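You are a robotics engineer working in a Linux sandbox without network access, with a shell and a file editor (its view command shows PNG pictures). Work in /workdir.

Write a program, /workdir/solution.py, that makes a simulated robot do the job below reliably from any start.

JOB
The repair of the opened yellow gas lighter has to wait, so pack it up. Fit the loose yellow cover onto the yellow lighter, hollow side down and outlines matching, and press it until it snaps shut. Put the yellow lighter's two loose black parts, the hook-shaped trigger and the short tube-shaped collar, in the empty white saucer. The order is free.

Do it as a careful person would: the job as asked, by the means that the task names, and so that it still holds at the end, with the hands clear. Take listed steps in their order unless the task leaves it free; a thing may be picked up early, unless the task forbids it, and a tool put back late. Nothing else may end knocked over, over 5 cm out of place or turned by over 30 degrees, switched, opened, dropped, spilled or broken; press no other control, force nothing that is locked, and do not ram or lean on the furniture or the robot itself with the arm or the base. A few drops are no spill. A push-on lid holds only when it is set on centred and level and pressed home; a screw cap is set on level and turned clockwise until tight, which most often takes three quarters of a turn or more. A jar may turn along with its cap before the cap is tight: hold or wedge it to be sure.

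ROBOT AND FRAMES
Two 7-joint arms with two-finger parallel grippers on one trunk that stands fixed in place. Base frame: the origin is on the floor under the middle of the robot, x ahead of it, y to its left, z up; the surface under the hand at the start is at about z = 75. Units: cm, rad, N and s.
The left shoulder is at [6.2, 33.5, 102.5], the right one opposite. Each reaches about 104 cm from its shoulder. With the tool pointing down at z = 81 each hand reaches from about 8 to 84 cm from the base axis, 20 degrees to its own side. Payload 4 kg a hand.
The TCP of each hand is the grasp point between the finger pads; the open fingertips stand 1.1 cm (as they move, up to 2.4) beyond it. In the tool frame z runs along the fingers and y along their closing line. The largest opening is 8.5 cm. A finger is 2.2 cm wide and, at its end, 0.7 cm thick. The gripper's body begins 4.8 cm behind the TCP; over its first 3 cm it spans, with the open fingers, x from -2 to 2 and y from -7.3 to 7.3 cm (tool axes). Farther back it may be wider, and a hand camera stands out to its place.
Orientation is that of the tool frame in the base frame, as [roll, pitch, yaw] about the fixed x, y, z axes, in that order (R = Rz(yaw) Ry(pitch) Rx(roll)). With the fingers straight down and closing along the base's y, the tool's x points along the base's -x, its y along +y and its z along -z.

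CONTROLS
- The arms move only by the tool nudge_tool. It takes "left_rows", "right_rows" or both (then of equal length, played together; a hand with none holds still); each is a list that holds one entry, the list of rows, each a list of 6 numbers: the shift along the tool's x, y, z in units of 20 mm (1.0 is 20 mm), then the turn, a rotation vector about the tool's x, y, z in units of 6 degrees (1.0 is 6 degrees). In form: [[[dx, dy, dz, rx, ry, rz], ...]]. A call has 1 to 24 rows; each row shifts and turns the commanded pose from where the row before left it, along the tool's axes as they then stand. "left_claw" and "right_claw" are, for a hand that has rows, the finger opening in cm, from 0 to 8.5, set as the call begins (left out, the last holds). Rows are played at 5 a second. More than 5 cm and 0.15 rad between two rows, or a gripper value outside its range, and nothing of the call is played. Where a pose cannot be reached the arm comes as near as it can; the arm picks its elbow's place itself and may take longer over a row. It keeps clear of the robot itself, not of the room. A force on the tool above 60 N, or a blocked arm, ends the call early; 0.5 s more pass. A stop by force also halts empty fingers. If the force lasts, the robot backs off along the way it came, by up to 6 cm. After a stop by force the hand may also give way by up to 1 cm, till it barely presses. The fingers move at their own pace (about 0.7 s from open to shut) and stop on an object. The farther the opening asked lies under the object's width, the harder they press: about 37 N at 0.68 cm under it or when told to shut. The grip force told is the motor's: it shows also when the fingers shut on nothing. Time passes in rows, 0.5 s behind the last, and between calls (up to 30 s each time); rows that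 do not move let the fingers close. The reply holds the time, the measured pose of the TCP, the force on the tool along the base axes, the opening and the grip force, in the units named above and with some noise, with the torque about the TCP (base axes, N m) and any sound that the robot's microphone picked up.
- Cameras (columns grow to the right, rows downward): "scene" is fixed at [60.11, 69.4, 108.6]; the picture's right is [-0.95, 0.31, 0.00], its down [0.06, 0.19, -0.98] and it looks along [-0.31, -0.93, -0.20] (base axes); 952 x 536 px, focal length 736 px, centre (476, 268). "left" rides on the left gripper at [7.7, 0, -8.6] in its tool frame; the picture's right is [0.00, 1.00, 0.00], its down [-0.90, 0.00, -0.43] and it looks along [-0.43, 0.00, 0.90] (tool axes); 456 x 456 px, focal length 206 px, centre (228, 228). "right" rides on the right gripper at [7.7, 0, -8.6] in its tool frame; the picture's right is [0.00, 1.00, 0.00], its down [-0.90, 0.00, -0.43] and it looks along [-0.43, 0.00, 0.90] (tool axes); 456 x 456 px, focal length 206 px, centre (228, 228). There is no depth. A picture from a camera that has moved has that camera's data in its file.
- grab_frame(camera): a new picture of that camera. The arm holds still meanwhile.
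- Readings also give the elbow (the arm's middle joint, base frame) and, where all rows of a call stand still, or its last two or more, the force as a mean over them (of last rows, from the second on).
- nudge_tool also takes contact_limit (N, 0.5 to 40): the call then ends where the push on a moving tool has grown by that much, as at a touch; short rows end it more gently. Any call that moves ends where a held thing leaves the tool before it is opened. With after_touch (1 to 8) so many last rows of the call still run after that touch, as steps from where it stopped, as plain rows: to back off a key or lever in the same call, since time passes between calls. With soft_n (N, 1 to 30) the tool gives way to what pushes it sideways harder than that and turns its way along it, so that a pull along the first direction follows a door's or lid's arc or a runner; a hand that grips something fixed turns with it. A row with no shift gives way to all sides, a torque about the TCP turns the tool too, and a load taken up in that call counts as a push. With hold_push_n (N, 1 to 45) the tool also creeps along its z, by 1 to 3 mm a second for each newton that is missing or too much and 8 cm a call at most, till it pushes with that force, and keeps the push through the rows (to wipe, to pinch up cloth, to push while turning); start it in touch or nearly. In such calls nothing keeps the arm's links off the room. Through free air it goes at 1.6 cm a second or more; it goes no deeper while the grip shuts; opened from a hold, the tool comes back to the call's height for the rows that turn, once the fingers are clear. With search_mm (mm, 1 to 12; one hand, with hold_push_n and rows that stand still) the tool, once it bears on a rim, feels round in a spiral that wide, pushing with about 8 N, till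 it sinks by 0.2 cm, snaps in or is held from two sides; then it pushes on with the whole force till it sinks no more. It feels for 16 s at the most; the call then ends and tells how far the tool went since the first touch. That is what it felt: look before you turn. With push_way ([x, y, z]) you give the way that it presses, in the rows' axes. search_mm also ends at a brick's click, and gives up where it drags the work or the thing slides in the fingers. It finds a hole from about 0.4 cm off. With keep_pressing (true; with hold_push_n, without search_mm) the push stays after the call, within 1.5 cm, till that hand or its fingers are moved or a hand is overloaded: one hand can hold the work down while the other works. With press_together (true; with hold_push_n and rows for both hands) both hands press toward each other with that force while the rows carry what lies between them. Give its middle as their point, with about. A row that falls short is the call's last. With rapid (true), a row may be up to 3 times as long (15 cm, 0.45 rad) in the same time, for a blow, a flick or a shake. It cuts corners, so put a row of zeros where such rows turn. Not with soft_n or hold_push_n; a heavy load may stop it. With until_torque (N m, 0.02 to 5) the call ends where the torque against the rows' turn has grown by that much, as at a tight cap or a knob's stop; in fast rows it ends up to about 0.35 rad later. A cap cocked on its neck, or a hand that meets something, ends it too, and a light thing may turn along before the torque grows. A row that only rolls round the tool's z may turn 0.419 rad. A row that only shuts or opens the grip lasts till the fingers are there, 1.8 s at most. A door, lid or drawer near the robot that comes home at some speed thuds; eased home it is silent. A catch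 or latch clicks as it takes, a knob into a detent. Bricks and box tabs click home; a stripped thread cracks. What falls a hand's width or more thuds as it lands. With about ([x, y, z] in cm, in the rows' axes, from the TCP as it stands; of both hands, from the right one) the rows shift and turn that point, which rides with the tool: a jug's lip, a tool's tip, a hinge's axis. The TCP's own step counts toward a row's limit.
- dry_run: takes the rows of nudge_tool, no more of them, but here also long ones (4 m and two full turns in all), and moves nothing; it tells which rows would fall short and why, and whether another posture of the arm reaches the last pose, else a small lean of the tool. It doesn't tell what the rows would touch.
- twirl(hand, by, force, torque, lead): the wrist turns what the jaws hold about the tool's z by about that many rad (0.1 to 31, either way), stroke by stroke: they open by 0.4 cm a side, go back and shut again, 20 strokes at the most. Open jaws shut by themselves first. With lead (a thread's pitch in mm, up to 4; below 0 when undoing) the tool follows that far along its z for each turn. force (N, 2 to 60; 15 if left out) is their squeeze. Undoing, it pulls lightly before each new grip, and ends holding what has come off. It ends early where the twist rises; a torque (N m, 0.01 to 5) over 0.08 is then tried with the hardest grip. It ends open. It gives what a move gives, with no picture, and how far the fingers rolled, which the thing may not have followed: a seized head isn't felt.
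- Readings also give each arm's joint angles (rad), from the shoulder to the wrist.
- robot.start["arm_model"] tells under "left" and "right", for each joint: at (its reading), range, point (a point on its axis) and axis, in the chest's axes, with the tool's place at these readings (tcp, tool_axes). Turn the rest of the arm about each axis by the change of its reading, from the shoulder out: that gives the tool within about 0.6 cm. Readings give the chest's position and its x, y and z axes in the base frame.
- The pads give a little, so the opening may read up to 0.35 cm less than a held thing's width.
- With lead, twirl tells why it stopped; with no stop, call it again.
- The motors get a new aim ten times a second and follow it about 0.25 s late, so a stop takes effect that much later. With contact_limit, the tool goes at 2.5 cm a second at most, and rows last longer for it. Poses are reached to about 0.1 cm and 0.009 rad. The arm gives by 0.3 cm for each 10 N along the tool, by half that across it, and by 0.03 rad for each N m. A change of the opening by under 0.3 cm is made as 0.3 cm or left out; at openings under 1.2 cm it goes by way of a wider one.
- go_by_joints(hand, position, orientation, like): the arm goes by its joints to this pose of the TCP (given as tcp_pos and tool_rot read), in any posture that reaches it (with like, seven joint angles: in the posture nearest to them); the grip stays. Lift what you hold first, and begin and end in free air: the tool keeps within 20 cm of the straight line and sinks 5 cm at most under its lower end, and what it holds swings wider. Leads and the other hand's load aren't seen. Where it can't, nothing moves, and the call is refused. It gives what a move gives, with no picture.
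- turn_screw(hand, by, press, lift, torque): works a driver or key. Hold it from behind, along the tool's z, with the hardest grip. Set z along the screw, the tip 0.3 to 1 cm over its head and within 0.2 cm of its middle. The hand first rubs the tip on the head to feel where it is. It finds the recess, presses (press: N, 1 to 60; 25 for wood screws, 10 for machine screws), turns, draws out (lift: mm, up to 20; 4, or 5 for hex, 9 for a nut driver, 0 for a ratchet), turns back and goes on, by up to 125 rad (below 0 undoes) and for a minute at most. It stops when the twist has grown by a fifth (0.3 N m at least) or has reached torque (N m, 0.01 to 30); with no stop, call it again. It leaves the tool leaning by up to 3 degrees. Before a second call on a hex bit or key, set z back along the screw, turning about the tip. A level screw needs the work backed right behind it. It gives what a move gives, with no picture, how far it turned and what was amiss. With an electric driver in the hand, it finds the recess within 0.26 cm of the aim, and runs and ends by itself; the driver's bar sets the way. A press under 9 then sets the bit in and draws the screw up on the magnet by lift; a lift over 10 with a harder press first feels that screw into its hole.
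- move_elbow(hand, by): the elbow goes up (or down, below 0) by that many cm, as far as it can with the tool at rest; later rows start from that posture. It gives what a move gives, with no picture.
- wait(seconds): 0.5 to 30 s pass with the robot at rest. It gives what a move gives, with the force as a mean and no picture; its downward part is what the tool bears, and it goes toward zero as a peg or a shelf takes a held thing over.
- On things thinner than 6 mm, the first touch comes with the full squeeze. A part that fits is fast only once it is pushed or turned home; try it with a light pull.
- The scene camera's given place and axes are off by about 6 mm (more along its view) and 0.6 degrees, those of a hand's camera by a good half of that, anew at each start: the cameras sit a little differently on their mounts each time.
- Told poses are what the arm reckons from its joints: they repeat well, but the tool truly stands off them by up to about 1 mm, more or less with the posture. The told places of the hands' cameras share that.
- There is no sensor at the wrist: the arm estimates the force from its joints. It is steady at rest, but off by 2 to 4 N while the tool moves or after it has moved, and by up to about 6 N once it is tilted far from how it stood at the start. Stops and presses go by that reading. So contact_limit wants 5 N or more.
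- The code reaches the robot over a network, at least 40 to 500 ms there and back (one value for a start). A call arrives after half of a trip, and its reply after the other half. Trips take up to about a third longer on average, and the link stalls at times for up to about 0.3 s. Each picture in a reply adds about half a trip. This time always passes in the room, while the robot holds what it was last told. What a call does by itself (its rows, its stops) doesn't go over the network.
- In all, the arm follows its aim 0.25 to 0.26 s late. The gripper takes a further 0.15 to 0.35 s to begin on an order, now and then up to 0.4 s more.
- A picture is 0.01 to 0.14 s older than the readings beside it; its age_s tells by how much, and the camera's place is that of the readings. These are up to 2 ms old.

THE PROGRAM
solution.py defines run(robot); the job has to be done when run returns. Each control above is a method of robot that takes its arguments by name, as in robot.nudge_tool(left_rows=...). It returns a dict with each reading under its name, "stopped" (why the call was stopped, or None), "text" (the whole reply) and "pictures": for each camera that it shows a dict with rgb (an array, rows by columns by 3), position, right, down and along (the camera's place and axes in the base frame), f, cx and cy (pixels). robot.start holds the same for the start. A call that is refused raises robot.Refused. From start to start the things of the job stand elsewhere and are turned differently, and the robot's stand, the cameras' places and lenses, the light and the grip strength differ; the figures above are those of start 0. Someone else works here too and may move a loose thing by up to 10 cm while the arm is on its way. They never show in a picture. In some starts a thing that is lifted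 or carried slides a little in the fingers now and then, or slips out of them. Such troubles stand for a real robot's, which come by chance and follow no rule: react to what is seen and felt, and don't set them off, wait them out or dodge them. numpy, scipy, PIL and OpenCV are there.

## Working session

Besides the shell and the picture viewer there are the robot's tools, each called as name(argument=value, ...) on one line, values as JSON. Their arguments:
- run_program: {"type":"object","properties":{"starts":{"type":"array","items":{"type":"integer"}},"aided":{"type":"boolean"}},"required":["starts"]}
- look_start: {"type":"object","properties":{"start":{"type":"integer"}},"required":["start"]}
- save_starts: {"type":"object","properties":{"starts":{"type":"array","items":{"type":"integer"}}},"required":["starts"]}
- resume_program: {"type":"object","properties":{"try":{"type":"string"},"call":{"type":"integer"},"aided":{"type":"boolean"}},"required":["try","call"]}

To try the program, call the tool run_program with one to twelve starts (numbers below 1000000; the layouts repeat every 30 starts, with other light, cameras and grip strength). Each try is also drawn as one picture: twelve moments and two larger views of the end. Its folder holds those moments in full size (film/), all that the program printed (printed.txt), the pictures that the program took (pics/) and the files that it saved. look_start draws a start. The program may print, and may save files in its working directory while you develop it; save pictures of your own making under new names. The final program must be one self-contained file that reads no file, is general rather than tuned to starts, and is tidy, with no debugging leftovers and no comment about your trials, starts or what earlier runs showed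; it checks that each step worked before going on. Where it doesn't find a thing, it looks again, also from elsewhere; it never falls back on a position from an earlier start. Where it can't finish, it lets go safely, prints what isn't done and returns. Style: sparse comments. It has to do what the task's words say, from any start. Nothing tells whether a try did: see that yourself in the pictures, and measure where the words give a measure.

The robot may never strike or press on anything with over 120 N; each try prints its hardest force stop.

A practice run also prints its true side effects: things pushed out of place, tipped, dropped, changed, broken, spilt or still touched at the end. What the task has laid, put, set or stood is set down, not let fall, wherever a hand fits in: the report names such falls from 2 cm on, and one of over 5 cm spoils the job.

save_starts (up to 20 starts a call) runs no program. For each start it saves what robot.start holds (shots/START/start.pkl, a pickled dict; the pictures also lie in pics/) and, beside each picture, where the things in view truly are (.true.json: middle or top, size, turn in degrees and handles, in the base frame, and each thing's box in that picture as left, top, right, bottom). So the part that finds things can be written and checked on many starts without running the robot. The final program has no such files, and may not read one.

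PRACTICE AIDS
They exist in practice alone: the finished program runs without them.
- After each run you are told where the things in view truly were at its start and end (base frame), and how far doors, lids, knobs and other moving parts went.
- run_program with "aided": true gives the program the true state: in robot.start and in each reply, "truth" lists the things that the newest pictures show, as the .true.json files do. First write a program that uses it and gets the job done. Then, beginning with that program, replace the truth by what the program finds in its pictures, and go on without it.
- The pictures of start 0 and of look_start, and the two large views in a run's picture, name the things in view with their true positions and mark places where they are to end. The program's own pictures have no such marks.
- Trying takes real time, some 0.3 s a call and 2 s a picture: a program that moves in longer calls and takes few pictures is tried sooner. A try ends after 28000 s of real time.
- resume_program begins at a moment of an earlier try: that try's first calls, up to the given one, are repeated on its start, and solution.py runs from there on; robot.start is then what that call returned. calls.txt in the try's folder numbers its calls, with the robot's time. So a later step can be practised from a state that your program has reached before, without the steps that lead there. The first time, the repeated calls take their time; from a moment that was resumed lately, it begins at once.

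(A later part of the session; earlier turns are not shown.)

View /workdir/dev/v.png

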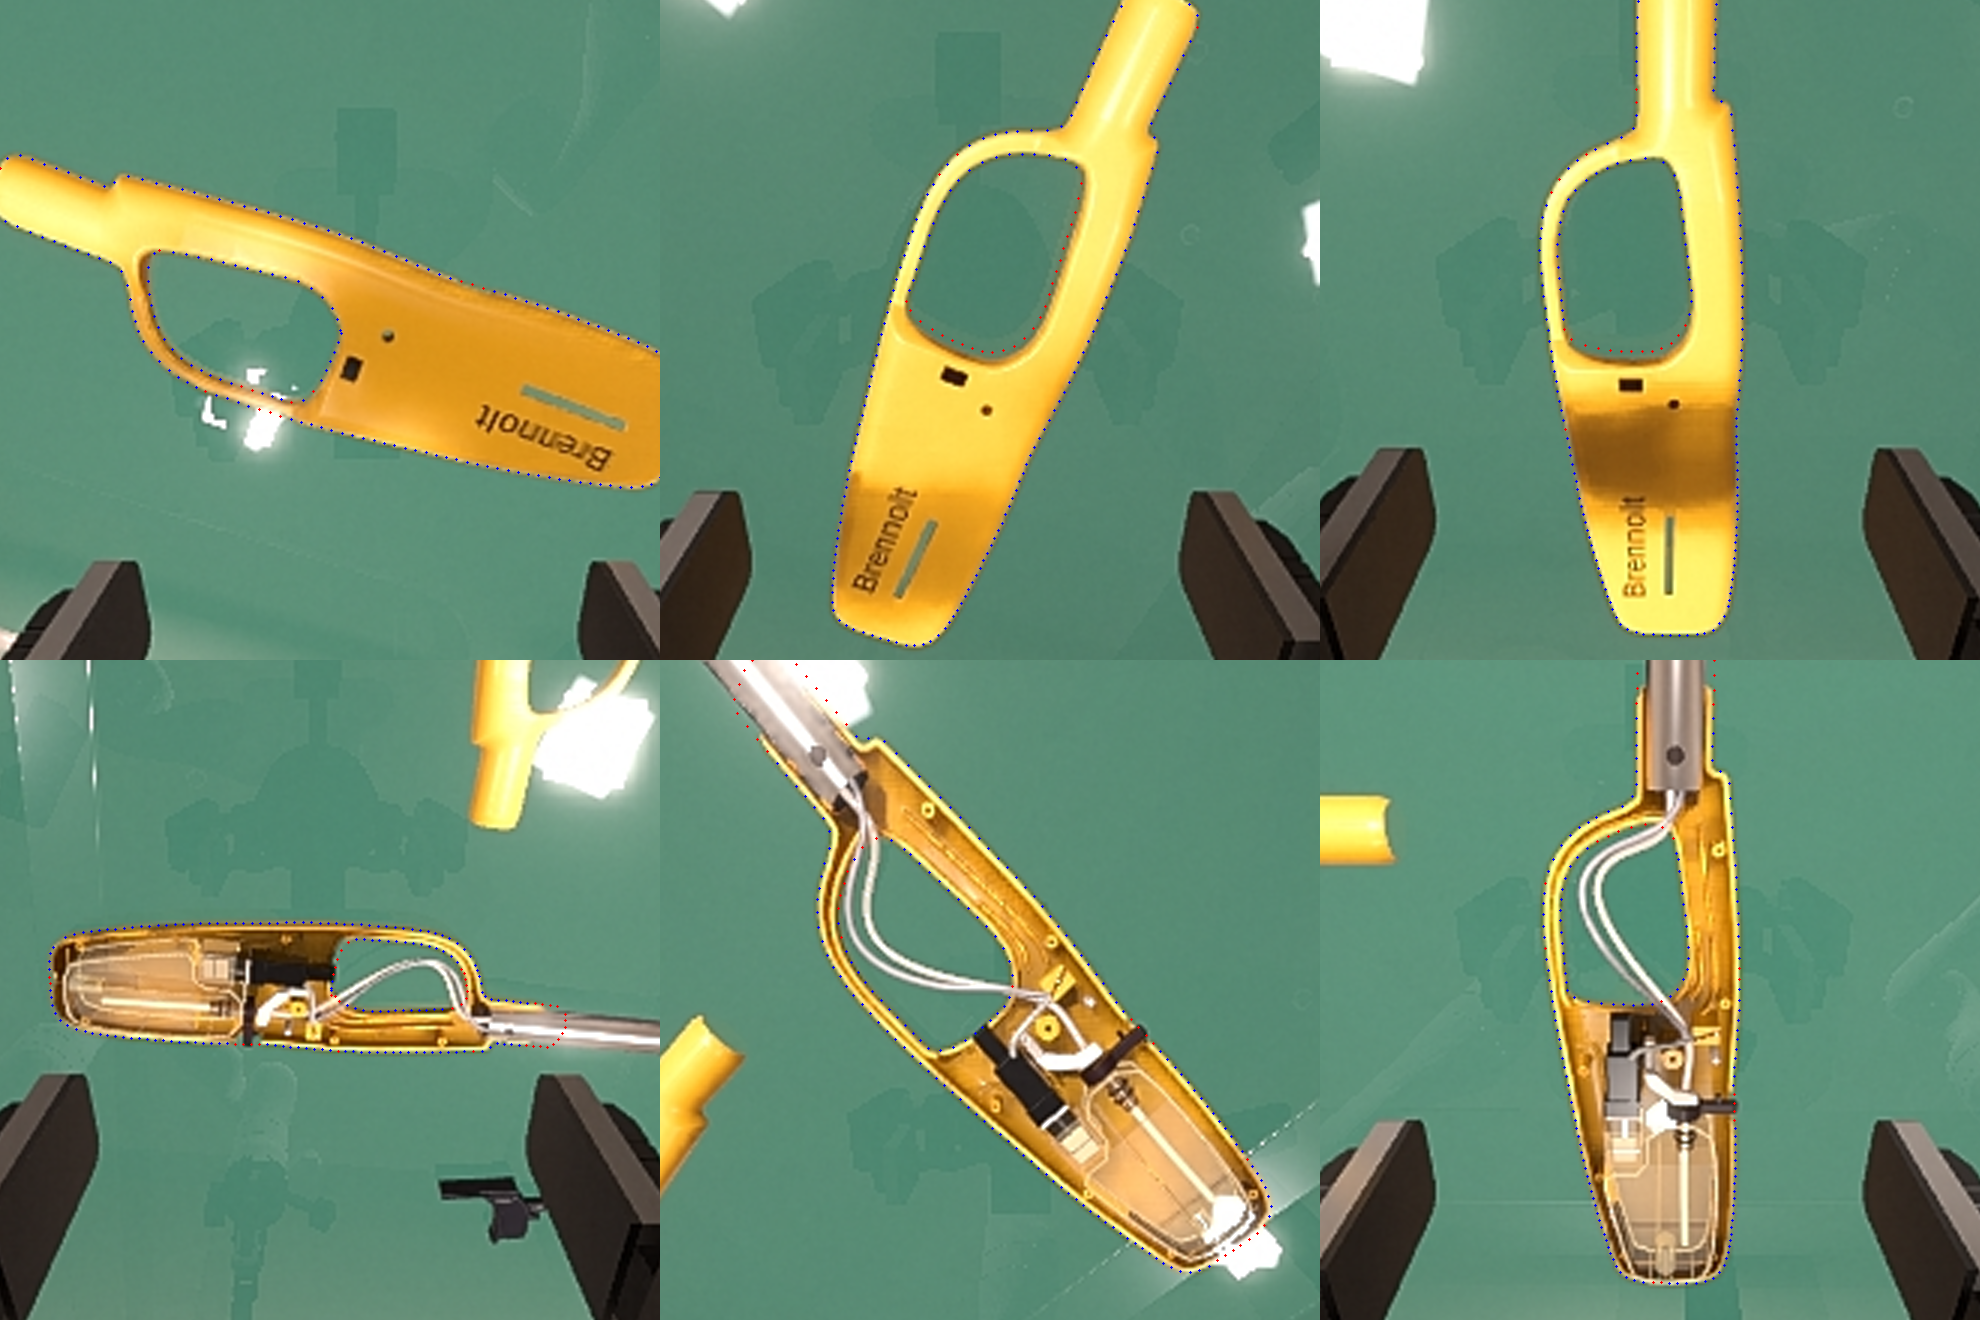

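```bash
cd /workdir; ls; ls dev runs; cat dev/lib1.py
```

```text
dev
pics
runs
shots
solution.py
start0
dev:
a1.py
ba.pkl
ba.py
ba0.py
lib0.py
lib1.py
m_left0.png
m_left1.png
m_right0.png
m_right1.png
m_scene0.png
m_scene1.png
mont.py
outline0.pkl
rect.py
show.py
truth.py
v.png

runs:
003_start0
004_start0
005_start4
006_start0
006_start1
006_start2
006_start3
006_start4
006_start5
007_start0
007_start1
007_start2
007_start5
008_start1
008_start12
008_start16
008_start28
008_start4
008_start5
import numpy as np, pickle, cv2
from scipy.spatial.transform import Rotation as Rot
DOWN=np.diag([-1.,1.,-1.])
def turn(v): return Rot.from_rotvec(v).as_matrix()
def wrap(a): return (a+np.pi)%(2*np.pi)-np.pi
def tool_axes(yaw,lean=(0,0)):
    return turn([lean[0],lean[1],0])@turn([0,0,yaw])@DOWN
def yaw_lean(R):
    z=-R[:,2]; ax=np.cross([0,0,1],z); s=np.linalg.norm(ax)
    lean=ax*(np.arctan2(s,z[2])/s if s>1e-9 else 1)
    M=turn(-lean)@R@DOWN
    return np.arctan2(M[1,0],M[0,0]),lean[:2]
class Arm:
    def __init__(s,bot,side):
        s.bot,s.side=bot,side; s.sign=1 if side=='left' else -1
        s.shoulder=np.array([6.2,33.5*s.sign,102.5]); s.aim=s.pose()
    def get(s,k): return s.bot.last[s.side+'_'+k]
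    def pose(s): return np.array(s.get('tcp_pos'),float),Rot.from_euler('xyz',s.get('tool_rot')).as_matrix()
    def bearing(s,p): return np.arctan2(p[1]-s.shoulder[1],p[0]-s.shoulder[0])
    def twist(s,p,yaw): return wrap(yaw-s.bearing(p)-np.pi)
    def rows(s,p,R,step,turnstep=0.13):
        p0,R0=s.aim; y0,l0=yaw_lean(R0); y1,l1=yaw_lean(R)
        j=-s.sign*s.get('joint angles')[6]
        t0=j+wrap(s.twist(p0,y0)-j)
        dy=s.twist(p,y1)-t0+s.bearing(p)-s.bearing(p0)
        if abs(wrap(y1-y0))<0.05 and np.linalg.norm(p-p0)<15: dy=wrap(y1-y0)
        n=int(max(1,np.ceil(np.linalg.norm(p-p0)/step),np.ceil(np.hypot(dy,np.linalg.norm(l1-l0))/turnstep)))
        out=[]; Ri=R0
        for i in range(1,n+1):
            Rn=tool_axes(y0+dy*i/n,l0+(l1-l0)*i/n)
            out.append([*map(float,Ri.T@(p-p0)/n/2),*map(float,Rot.from_matrix(Ri.T@Rn).as_rotvec()/np.radians(6))]); Ri=Rn
        return out
    def move(s,p=None,R=None,claw=None,step=4.0,still=0,**kw):
        p=s.aim[0] if p is None else np.array(p,float); R=s.aim[1] if R is None else R
        rows=s.rows(p,R,step)+[[0.]*6]*still
        for i in range(0,len(rows),24):
            a={s.side+'_rows':[rows[i:i+24]]}
            if claw is not None: a[s.side+'_claw']=claw
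            s.bot.last=r=s.bot.r.nudge_tool(**a,**kw)
            if r['stopped']: break
        q,Q=s.pose(); s.aim=(p,R)
        if r['stopped'] or np.linalg.norm(q-p)>0.4:
            s.aim=(q,Q)
            if not r['stopped']: print('short',s.side,p.round(1),(q-p).round(2),[l[:200] for l in r['text'].split('\n') if not l.startswith(('left','right','chest','time','truth'))])
        return r
    def snap(s,tag):
        r=s.bot.r.grab_frame(camera=s.side); pic=r['pictures'][s.side]
        s.bot.log.append(dict(tag=tag,hand=s.side,pic=pic,truth=r.get('truth'),last={k:v for k,v in s.bot.last.items() if k not in('pictures','truth')}))
        return pic
class Bot:
    def __init__(s,robot):
        s.r=robot; s.last=robot.start; s.log=[]
        s.left,s.right=Arm(s,'left'),Arm(s,'right')
    def save(s): pickle.dump(s.log,open('log.pkl','wb'))
def at(c,yaw,x,y,z):
    return np.array([c[0]+x*np.cos(yaw)-y*np.sin(yaw),c[1]+x*np.sin(yaw)+y*np.cos(yaw),z])
```

```bash
cd /workdir; cat dev/ba.py; cat dev/rect.py dev/show.py dev/truth.py; cat solution.py | tail -80
```

```text
import sys; sys.path.insert(0,'dev')
from rect import *
from truth import things
from scipy.spatial.transform import Rotation as Rot
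from scipy.ndimage import map_coordinates, gaussian_filter1d
def turn(v): return Rot.from_rotvec(v).as_matrix()
OUT=np.array([(-7.85,-0.9),(-7.75,-1.45),(-7.45,-1.85),(-6.9,-2.08),(-6,-2.17),(-5,-2.2),(-4,-2.18),(-3,-2.12),(-2,-2.06),(-1,-2.03),(0,-2.04),(1,-2.03),(2,-2.0),(3,-1.94),(4,-1.83),(5,-1.7),(5.85,-1.55),(5.97,-1.2),(6.9,-1.2),(7.85,-1.18),(7.85,-0.5),(7.85,0.16),(6.9,0.17),(5.5,0.18),(5.28,0.4),(5.05,0.95),(4.75,1.5),(4.35,1.88),(3.85,2.12),(3.2,2.2),(2.2,2.2),(1.2,2.14),(0,2.04),(-1,1.94),(-2,1.84),(-3,1.72),(-4,1.57),(-5,1.4),(-6,1.2),(-6.95,0.97),(-7.45,0.75),(-7.75,0.35),(-7.85,-0.2)])
HOLE=np.array([(0.7,0.3),(0.72,1.0),(0.85,1.6),(1.1,1.85),(2,1.92),(3,1.93),(3.7,1.85),(4.2,1.6),(4.55,1.15),(4.8,0.5),(4.85,-0.05),(4.7,-0.35),(4.2,-0.52),(3,-0.73),(2,-0.85),(1.45,-0.78),(1.0,-0.5),(0.78,-0.12)])
NO,NH=len(OUT),len(HOLE); N=NO+NH
V0=np.vstack([OUT,HOLE]); NX=np.r_[np.roll(np.arange(NO),-1),NO+np.roll(np.arange(NH),-1)]; PV=np.argsort(NX)
seg=V0[NX]-V0; sn=np.c_[seg[:,1],-seg[:,0]]/np.linalg.norm(seg,axis=1)[:,None]
vn=sn+sn[PV]; vn/=np.linalg.norm(vn,axis=1)[:,None]
SI,SF=[],[]
for i in range(N):
    k=max(1,int(round(np.linalg.norm(seg[i])/0.25)))
    SI+=[i]*k; SF+=list((np.arange(k)+.5)/k)
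SI,SF=np.array(SI),np.array(SF)
def samples(M):
    A=M[SI]*(1-SF[:,None])+M[NX[SI]]*SF[:,None]
    s=M[NX[SI],:2]-M[SI,:2]; s/=np.linalg.norm(s,axis=1)[:,None]
    return A,np.c_[s[:,1],-s[:,0]]
def camera(pic,d):
    A=np.c_[pic['right'],pic['down'],pic['along']]; u,_,vt=np.linalg.svd(A); A=u@vt
    return pic['position']+A@d[:3],A@turn(d[3:6]),pic['f']*(1+d[6]),d[7]
def proj(cam,X):
    q=(X-cam[0])@cam[1]; u=q[:,:2]/q[:,2:]
    return 228+cam[2]*u*(1+cam[3]*(u**2).sum(1,keepdims=True))
def contour(cam,M,pose,up):
    A,n=samples(M); R=turn([0,0,pose[3]]); c=R.T@(cam[0]-pose[:3])
    t=np.maximum(up*((A[:,:2]-c[:2])*n).sum(1)/c[2],0); h=np.hypot(1,t)
    z=up*np.where(t>0,A[:,2]+A[:,3]*t/h,0)
    X=np.c_[A[:,:2]-n*(A[:,3]*(1-1/h))[:,None],z]
    p=proj(cam,X@R.T+pose[:3]); q=proj(cam,(X+0.05*np.c_[-n[:,1],n[:,0],0*z])@R.T+pose[:3])-p
    q/=np.linalg.norm(q,axis=1)[:,None]
    return p,np.c_[-q[:,1],q[:,0]],t
def measure(v,p,n,reach):
    s=np.arange(-reach-2,reach+2.01,0.5); X=p[:,None]+n[:,None]*s[None,:,None]-0.5
    prof=map_coordinates(v['Y'],[X[...,1],X[...,0]],order=1,mode='nearest')
    g=-gaussian_filter1d(prof,1.0,axis=1,order=1)*2
    w=g*np.exp(-0.5*(s/(reach*0.8))**2); w[:,:4]=w[:,-4:]=-1e9
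    k=w.argmax(1); i=np.arange(len(p))
    for _ in range(2): k=np.clip(k+np.array([g[i,k-1],g[i,k],g[i,k+1]]).argmax(0)-1,3,len(s)-4)
    a,b,c=g[i,k-1],g[i,k],g[i,k+1]; off=s[k]+0.5*np.clip(0.5*(a-c)/(a-2*b+c-1e-9),-1,1)
    e=p+n*off[:,None]; o=e+n*3-0.5
    ok=(b>12)&(map_coordinates(v['grip'],[o[:,1],o[:,0]],order=0,cval=1)==0)&(map_coordinates(v['Y'],[o[:,1],o[:,0]],order=1)<25)&(map_coordinates(v['glare'],[o[:,1],o[:,0]],order=0)==0)
    return e,ok
def load():
    views=[]
    for s in (1,4,5,12,16,28):
        T=things(s)
        for e in pickle.load(open(f'runs/008_start{s}/log.pkl','rb')):
            if e['tag'] not in('cover','lighter'): continue
            rgb=e['pic']['rgb'].astype(float)
            dark=(cv2.GaussianBlur(rgb,(0,0),1).max(2)<85).astype(np.uint8); dark[:245]=0
            dark=cv2.morphologyEx(dark,cv2.MORPH_OPEN,np.ones((5,5)))
            k,lab=cv2.connectedComponents(dark); g=np.isin(lab,np.unique(lab[-1][lab[-1]>0])).astype(np.uint8)
            views.append(dict(s=s,hand=e['hand'],tag=e['tag'],pic=e['pic'],Y=rgb[...,0]-rgb[...,2],grip=cv2.dilate(g,np.ones((11,11))),glare=cv2.dilate((rgb.min(2)>215).astype(np.uint8),np.ones((3,3)))))
    return views
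if __name__=='__main__':
    views=load()
    cams=sorted({(v['s'],v['hand']) for v in views}); objs=sorted({(v['s'],v['tag'],v['hand']) for v in views})
    def true_pose(s,tag,h):
        t=things(s)['lighter cover' if tag=='cover' else 'gas lighter']
        return [*t['centre'][:2],75.0,-np.pi/2] if tag=='cover' else [t['centre'][0]-5.65,t['centre'][1],75.9,0]
    P0=np.array([true_pose(*o) for o in objs])
    nm=3*N; nc=8*len(cams); no=4*len(objs); nv=len(views)
    x=np.zeros(nm+nc+no+4*nv); x[N:2*N]=0.2; x[2*N:3*N]=0.4
    def unpack(x):
        M=np.c_[V0+vn*x[:N,None],x[N:2*N],x[2*N:nm]]
        return M,x[nm:nm+nc].reshape(-1,8),P0+x[nm+nc:nm+nc+no].reshape(-1,4),x[nm+nc+no:].reshape(-1,4)
    for j,v in enumerate(views): v['j']=j; v['c']=cams.index((v['s'],v['hand'])); v['o']=objs.index((v['s'],v['tag'],v['hand']))
    def predict(v,x):
        M,C,P,D=unpack(x); d=D[v['j']]
        p,n,t=contour(camera(v['pic'],C[v['c']]),M,P[v['o']]+[*d[1:4],0],1 if v['tag']=='cover' else -1)
        return p+n*d[0],n,t
    A0,_=samples(np.c_[V0,V0])
    lighter_ok=~((A0[:,0]>6.8)|((abs(A0[:,0]+1.8)<0.5)&(A0[:,1]<-1)))
    for it,reach in enumerate((9,7,5,4,3,3,2.5,2.5,2.5)):
        H=np.zeros((len(x),len(x))); g=np.zeros(len(x)); res=[]
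        for v in views:
            p,n,t=predict(v,x); e,ok=measure(v,p,n,reach)
            if v['tag']=='lighter': ok&=lighter_ok
            r=((e-p)*n).sum(1); sc=max(0.3,reach/4 if it<4 else 0.3)
            w=ok/(1+(r/sc)**2)**(1 if it<4 else 2)/0.3**2; v['r'],v['ok'],v['t']=r,ok,t; res.append(r[ok])
            idx=np.r_[nm+8*v['c']+np.arange(8),nm+nc+4*v['o']+np.arange(4),nm+nc+no+4*v['j']+np.arange(4)]
            J=np.zeros((len(r),len(x)))
            for k in idx:
                y=x.copy(); y[k]+=1e-4; J[:,k]=((predict(v,y)[0]-p)*n).sum(1)/1e-4
            if it>=2:
              for blk in range(3):
                for par in range(3):
                    sel=np.array([i for i in range(N) if (i if i<NO else i-NO)%3==par and not(i==NO-1)]) 
                    for ss in ([sel] if par else [sel,np.array([NO-1])]):
                        y=x.copy(); y[blk*N+ss]+=1e-4; dd=((predict(v,y)[0]-p)*n).sum(1)/1e-4
                        for k in ss:
                            m=(SI==k)|(NX[SI]==k); J[m,blk*N+k]=dd[m]
              idx=np.r_[np.arange(nm),idx]
            Js=J[:,idx]; H[np.ix_(idx,idx)]+=Js.T@(Js*w[:,None]); g[idx]+=Js.T@(w*r)
        FREE=len(sys.argv)>1
        sig=np.r_[np.full(N,0.15),np.full(2*N,0.2),np.tile([.3,.3,.3,.006,.006,.006,0.02 if FREE else 1e-6,0.02 if FREE else 1e-6],len(cams)),np.tile([.06,.06,.05,.004],len(objs)),np.tile([0.3,.02,.02,.02],nv)]
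        x0=np.zeros_like(x); x0[N:2*N]=0.2; x0[2*N:nm]=0.4
        H+=np.diag(1/sig**2); g-=(x-x0)/sig**2
        for blk in (1,2):
            D=np.zeros((N,len(x))); D[np.arange(N),blk*N+np.arange(N)]=1; D[np.arange(N),blk*N+NX]=-1
            H+=D.T@D/0.03**2; g-=D.T@(D@x)/0.03**2
        x+=np.linalg.solve(H,g); x[N:nm]=np.maximum(x[N:nm],0)
        res=np.concatenate(res); print(it,len(res),np.median(abs(res)).round(3))
    M,C,P,D=unpack(x); np.set_printoptions(precision=3,suppress=True,linewidth=200)
    for c,d in zip(cams,C): print(c,d[:3],np.degrees(d[3:6]),d[6:])
    for o,p,q in zip(objs,P,P0): print(o,(p-q)[:3],np.degrees((p-q)[3]).round(2),'dil',np.mean([D[v['j']][0] for v in views if objs[v['o']]==o]).round(2))
    print('view shifts sd',D[:,1:].std(0)); print(M[:,:2].min(0),M[:,:2].max(0))
    pickle.dump(dict(M=M,cams=dict(zip(cams,C)),objs=dict(zip(objs,P))),open('dev/ba.pkl','wb'))
    ims=[]
    for v in [views[i] for i in (-24,-22,-17,-15,-12,-8)]:
        im=cv2.resize(v['pic']['rgb'][...,::-1].copy(),None,fx=3,fy=3,interpolation=cv2.INTER_CUBIC); p,n,t=predict(v,x)
        for q,ok,r in zip(p,v['ok'],v['r']): cv2.circle(im,tuple((q*3).astype(int)),1,(255,0,0) if ok and abs(r)<0.6 else (0,0,255),-1)
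        lo=np.clip(p.mean(0)*3-330,0,1368-660).astype(int); ims.append(im[lo[1]:lo[1]+660,lo[0]:lo[0]+660])
    cv2.imwrite('dev/v.png',mont(ims,3))
import pickle,cv2,numpy as np,sys
sys.path.insert(0,'/workdir/dev')
from show import mont
def project(pic,P):
    d=P-pic['position']; a=d@pic['along']
    return np.stack([pic['cx']+pic['f']*(d@pic['right'])/a,pic['cy']+pic['f']*(d@pic['down'])/a],-1)
def ortho(pic,c,yaw,z,w,h,res=0.02,grid=True,x0=0):
    u=(np.arange(int(w/res))+.5)*res-w/2; v=h/2-(np.arange(int(h/res))+.5)*res
    U,V=np.meshgrid(u,v)
    P=np.stack([c[0]+U*np.cos(yaw)-V*np.sin(yaw),c[1]+U*np.sin(yaw)+V*np.cos(yaw),np.full_like(U,z)],-1)
    m=(project(pic,P)-0.5).astype(np.float32)
    im=cv2.remap(pic['rgb'][...,::-1].copy(),m[...,0],m[...,1],cv2.INTER_CUBIC)
    if grid:
        for x in range(-int(w/2),int(w/2)+1):
            for y in range(-int(h/2),int(h/2)+1):
                cv2.circle(im,(int((x+w/2)/res),int((h/2-y)/res)),3 if x==0==y else 1,(255,0,0),-1)
    return im
if __name__=='__main__':
    L=pickle.load(open('runs/003_start0/log.pkl','rb'))
    ims=[ortho(L[i]['pic'],(37.5,8.7),-np.pi/2,75.1,18,7) for i in (0,1,2)]+[ortho(L[i]['pic'],(38.1-5.65,-4.5),0,75.8,18,7) for i in (3,4,5)]
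    cv2.imwrite('dev/v.png',mont([ims[i] for i in (0,3,1,4,2,5)],2))
    for e in L: print(e['tag'],{k:v for k,v in e['pic'].items() if k!='rgb'})
import pickle,cv2,numpy as np,sys
def mont(ims,cols):
    h=max(i.shape[0] for i in ims); w=max(i.shape[1] for i in ims)
    ims=[cv2.copyMakeBorder(i,0,h-i.shape[0],0,w-i.shape[1],0) for i in ims]
    while len(ims)%cols: ims.append(np.zeros_like(ims[0]))
    return np.vstack([np.hstack(ims[i:i+cols]) for i in range(0,len(ims),cols)])
if __name__=='__main__':
    L=pickle.load(open(sys.argv[1],'rb'))
    sc=float(sys.argv[2]); cols=int(sys.argv[3])
    idx=[int(a) for a in sys.argv[4:]] or range(len(L))
    ims=[]
    for i in idx:
        e=L[i]
        im=cv2.resize(e['pic']['rgb'][...,::-1].copy(),None,fx=sc,fy=sc,interpolation=cv2.INTER_CUBIC)
        cv2.putText(im,f"{i} {e['tag']}",(5,20),0,0.6,(0,0,255),2); ims.append(im)
    cv2.imwrite('/workdir/dev/v.png',mont(ims,cols))
import json,glob,pickle,sys
def things(s):
    T={}
    for f in glob.glob(f'/workdir/shots/{s}/pics/*.true.json'):
        for t in json.load(open(f))['things']:
            T.setdefault(t['name'],t)
    return T
if __name__=='__main__':
  for s in range(30):
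    T=things(s)
    st=pickle.load(open(f'/workdir/shots/{s}/start.pkl','rb'))
    print('==',s,st['left_tcp_pos'],st['left_tool_rot'],st['right_tcp_pos'],st['right_tool_rot'],st['chest position'], st['pictures']['scene']['position'],st['pictures']['left']['f'],st['pictures']['right']['f'])
    for n in ['gas lighter','lighter cover','lighter trigger','lighter collar','parts saucer']:
        t=T.get(n)
        print('   ',n,t and (t['centre'],t['size'],t['yaw'],t['tilt'],t['foot_top_z']))
    print('    others:',[(n,t['centre'][:2]) for n,t in T.items() if n not in ['gas lighter','lighter cover','lighter trigger','lighter collar','parts saucer']])
class Arm:
    def __init__(s,bot,side):
        s.bot,s.side=bot,side; s.sign=1 if side=='left' else -1
        s.shoulder=np.array([6.2,33.5*s.sign,102.5]); s.aim=s.pose()
    def get(s,k): return s.bot.last[s.side+'_'+k]
    def pose(s): return np.array(s.get('tcp_pos'),float),Rot.from_euler('xyz',s.get('tool_rot')).as_matrix()
    def bearing(s,p): return np.arctan2(p[1]-s.shoulder[1],p[0]-s.shoulder[0])
    def twist(s,p,yaw): return wrap(yaw-s.bearing(p)-np.pi)
    def rows(s,p,R,step,turnstep=0.13):
        p0,R0=s.aim; y0,l0=yaw_lean(R0); y1,l1=yaw_lean(R)
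        j=-s.sign*s.get('joint angles')[6]
        t0=j+wrap(s.twist(p0,y0)-j)
        dy=s.twist(p,y1)-t0+s.bearing(p)-s.bearing(p0)
        if abs(wrap(y1-y0))<0.05 and np.linalg.norm(p-p0)<15: dy=wrap(y1-y0)
        n=int(max(1,np.ceil(np.linalg.norm(p-p0)/step),np.ceil(np.hypot(dy,np.linalg.norm(l1-l0))/turnstep)))
        out=[]; Ri=R0
        for i in range(1,n+1):
            Rn=tool_axes(y0+dy*i/n,l0+(l1-l0)*i/n)
            out.append([*map(float,Ri.T@(p-p0)/n/2),*map(float,Rot.from_matrix(Ri.T@Rn).as_rotvec()/np.radians(6))]); Ri=Rn
        return out
    def move(s,p=None,R=None,claw=None,step=4.0,still=0,**kw):
        p=s.aim[0] if p is None else np.array(p,float); R=s.aim[1] if R is None else R
        rows=s.rows(p,R,step)+[[0.]*6]*still
        for i in range(0,len(rows),24):
            a={s.side+'_rows':[rows[i:i+24]]}
            if claw is not None: a[s.side+'_claw']=claw
            s.bot.last=r=s.bot.r.nudge_tool(**a,**kw)
            if r['stopped']: break
        q,Q=s.pose(); s.aim=(p,R)
        if r['stopped'] or np.linalg.norm(q-p)>0.4:
            s.aim=(q,Q)
            if not r['stopped']: print('short',s.side,p.round(1),(q-p).round(2),[l[:200] for l in r['text'].split('\n') if not l.startswith(('left','right','chest','time','truth'))])
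        return r
    def snap(s,tag):
        r=s.bot.r.grab_frame(camera=s.side); pic=r['pictures'][s.side]
        s.bot.log.append(dict(tag=tag,hand=s.side,pic=pic,truth=r.get('truth'),last={k:v for k,v in s.bot.last.items() if k not in('pictures','truth')}))
        return pic
class Bot:
    def __init__(s,robot):
        s.r=robot; s.last=robot.start; s.log=[]
        s.left,s.right=Arm(s,'left'),Arm(s,'right')
    def save(s): pickle.dump(s.log,open('log.pkl','wb'))
def at(c,yaw,x,y,z):
    return np.array([c[0]+x*np.cos(yaw)-y*np.sin(yaw),c[1]+x*np.sin(yaw)+y*np.cos(yaw),z])

def run(robot):
    b=Bot(robot); L,Rt=b.left,b.right
    T={t['name']:t for t in robot.start['truth']}
    c=np.array(T['lighter cover']['centre']); l=np.array(T['gas lighter']['centre'])
    cy=np.radians(T['lighter cover']['yaw']); ly=np.radians(T['gas lighter']['yaw'])
    l=at(l,ly,-5.65,0,0)
    def ring(arm,c,tag,spec):
        for tw,z,off in spec:
            yaw=arm.bearing(c)+np.pi+tw
            arm.move(at(c,yaw,off,0,z),tool_axes(yaw)); arm.snap(tag)
    spec=[(-2.4,80,4),(-1.6,85,0),(-0.8,79,2),(0,82,6),(0.8,79,0),(1.6,81,5),(2.4,84,-1)]
    Rt.move([35,-42,100],tool_axes(np.pi))
    L.move([c[0],c[1],90],tool_axes(np.pi/2))
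    ring(L,c,'cover',spec)
    L.move(at(c,cy,-1,0,79),tool_axes(cy+np.pi)); L.snap('cover')
    L.move(at(c,cy,0,0,79),tool_axes(cy+1.5*np.pi)); L.snap('cover')
    L.move([l[0],l[1],85],tool_axes(np.pi))
    ring(L,l,'lighter',spec[::-1])
    L.move(at(l,ly,-1,0,80),tool_axes(ly+np.pi)); L.snap('lighter')
    L.move([35,42,100],tool_axes(np.pi))
    Rt.move([l[0],l[1],90],tool_axes(np.pi))
    ring(Rt,l,'lighter',spec)
    t=np.array(T['lighter trigger']['centre'])
    Rt.move([t[0],t[1],85],tool_axes(np.pi))
    ring(Rt,t,'trigger',[(2,78.2,7),(0.5,78.2,6),(-1,78.2,7),(-2.4,78.2,3)])
    k=np.array(T['lighter collar']['centre'])
    Rt.move([50,k[1],90],tool_axes(np.pi))
    Rt.move([k[0],k[1],81],tool_axes(np.pi,(0,-0.44))); Rt.snap('collar')
    Rt.move([k[0],k[1]-2,81],tool_axes(-np.pi/2,(0,-0.44))); Rt.snap('collar')
    Rt.move([55,-20,105],tool_axes(np.pi,(0,-0.3))); Rt.snap('survey')
    s=np.array(T['parts saucer']['centre'])
    Rt.move([s[0],s[1],105],tool_axes(np.pi)); Rt.snap('survey')
    Rt.move([s[0]-3,s[1],84]); Rt.snap('saucer')
    r=robot.dry_run(right_rows=[[[20,0,0,0,0,0],[10,0,0,0,0,0]]]); b.log[0]['dry']=r
    b.save()
```

```bash
cd /workdir; python3 dev/show.py runs/008_start4/log.pkl 1 4 0 3 7 8 9 12 16 20 24 25 28 29 30 31 32 27
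```

```text
(no output)
```

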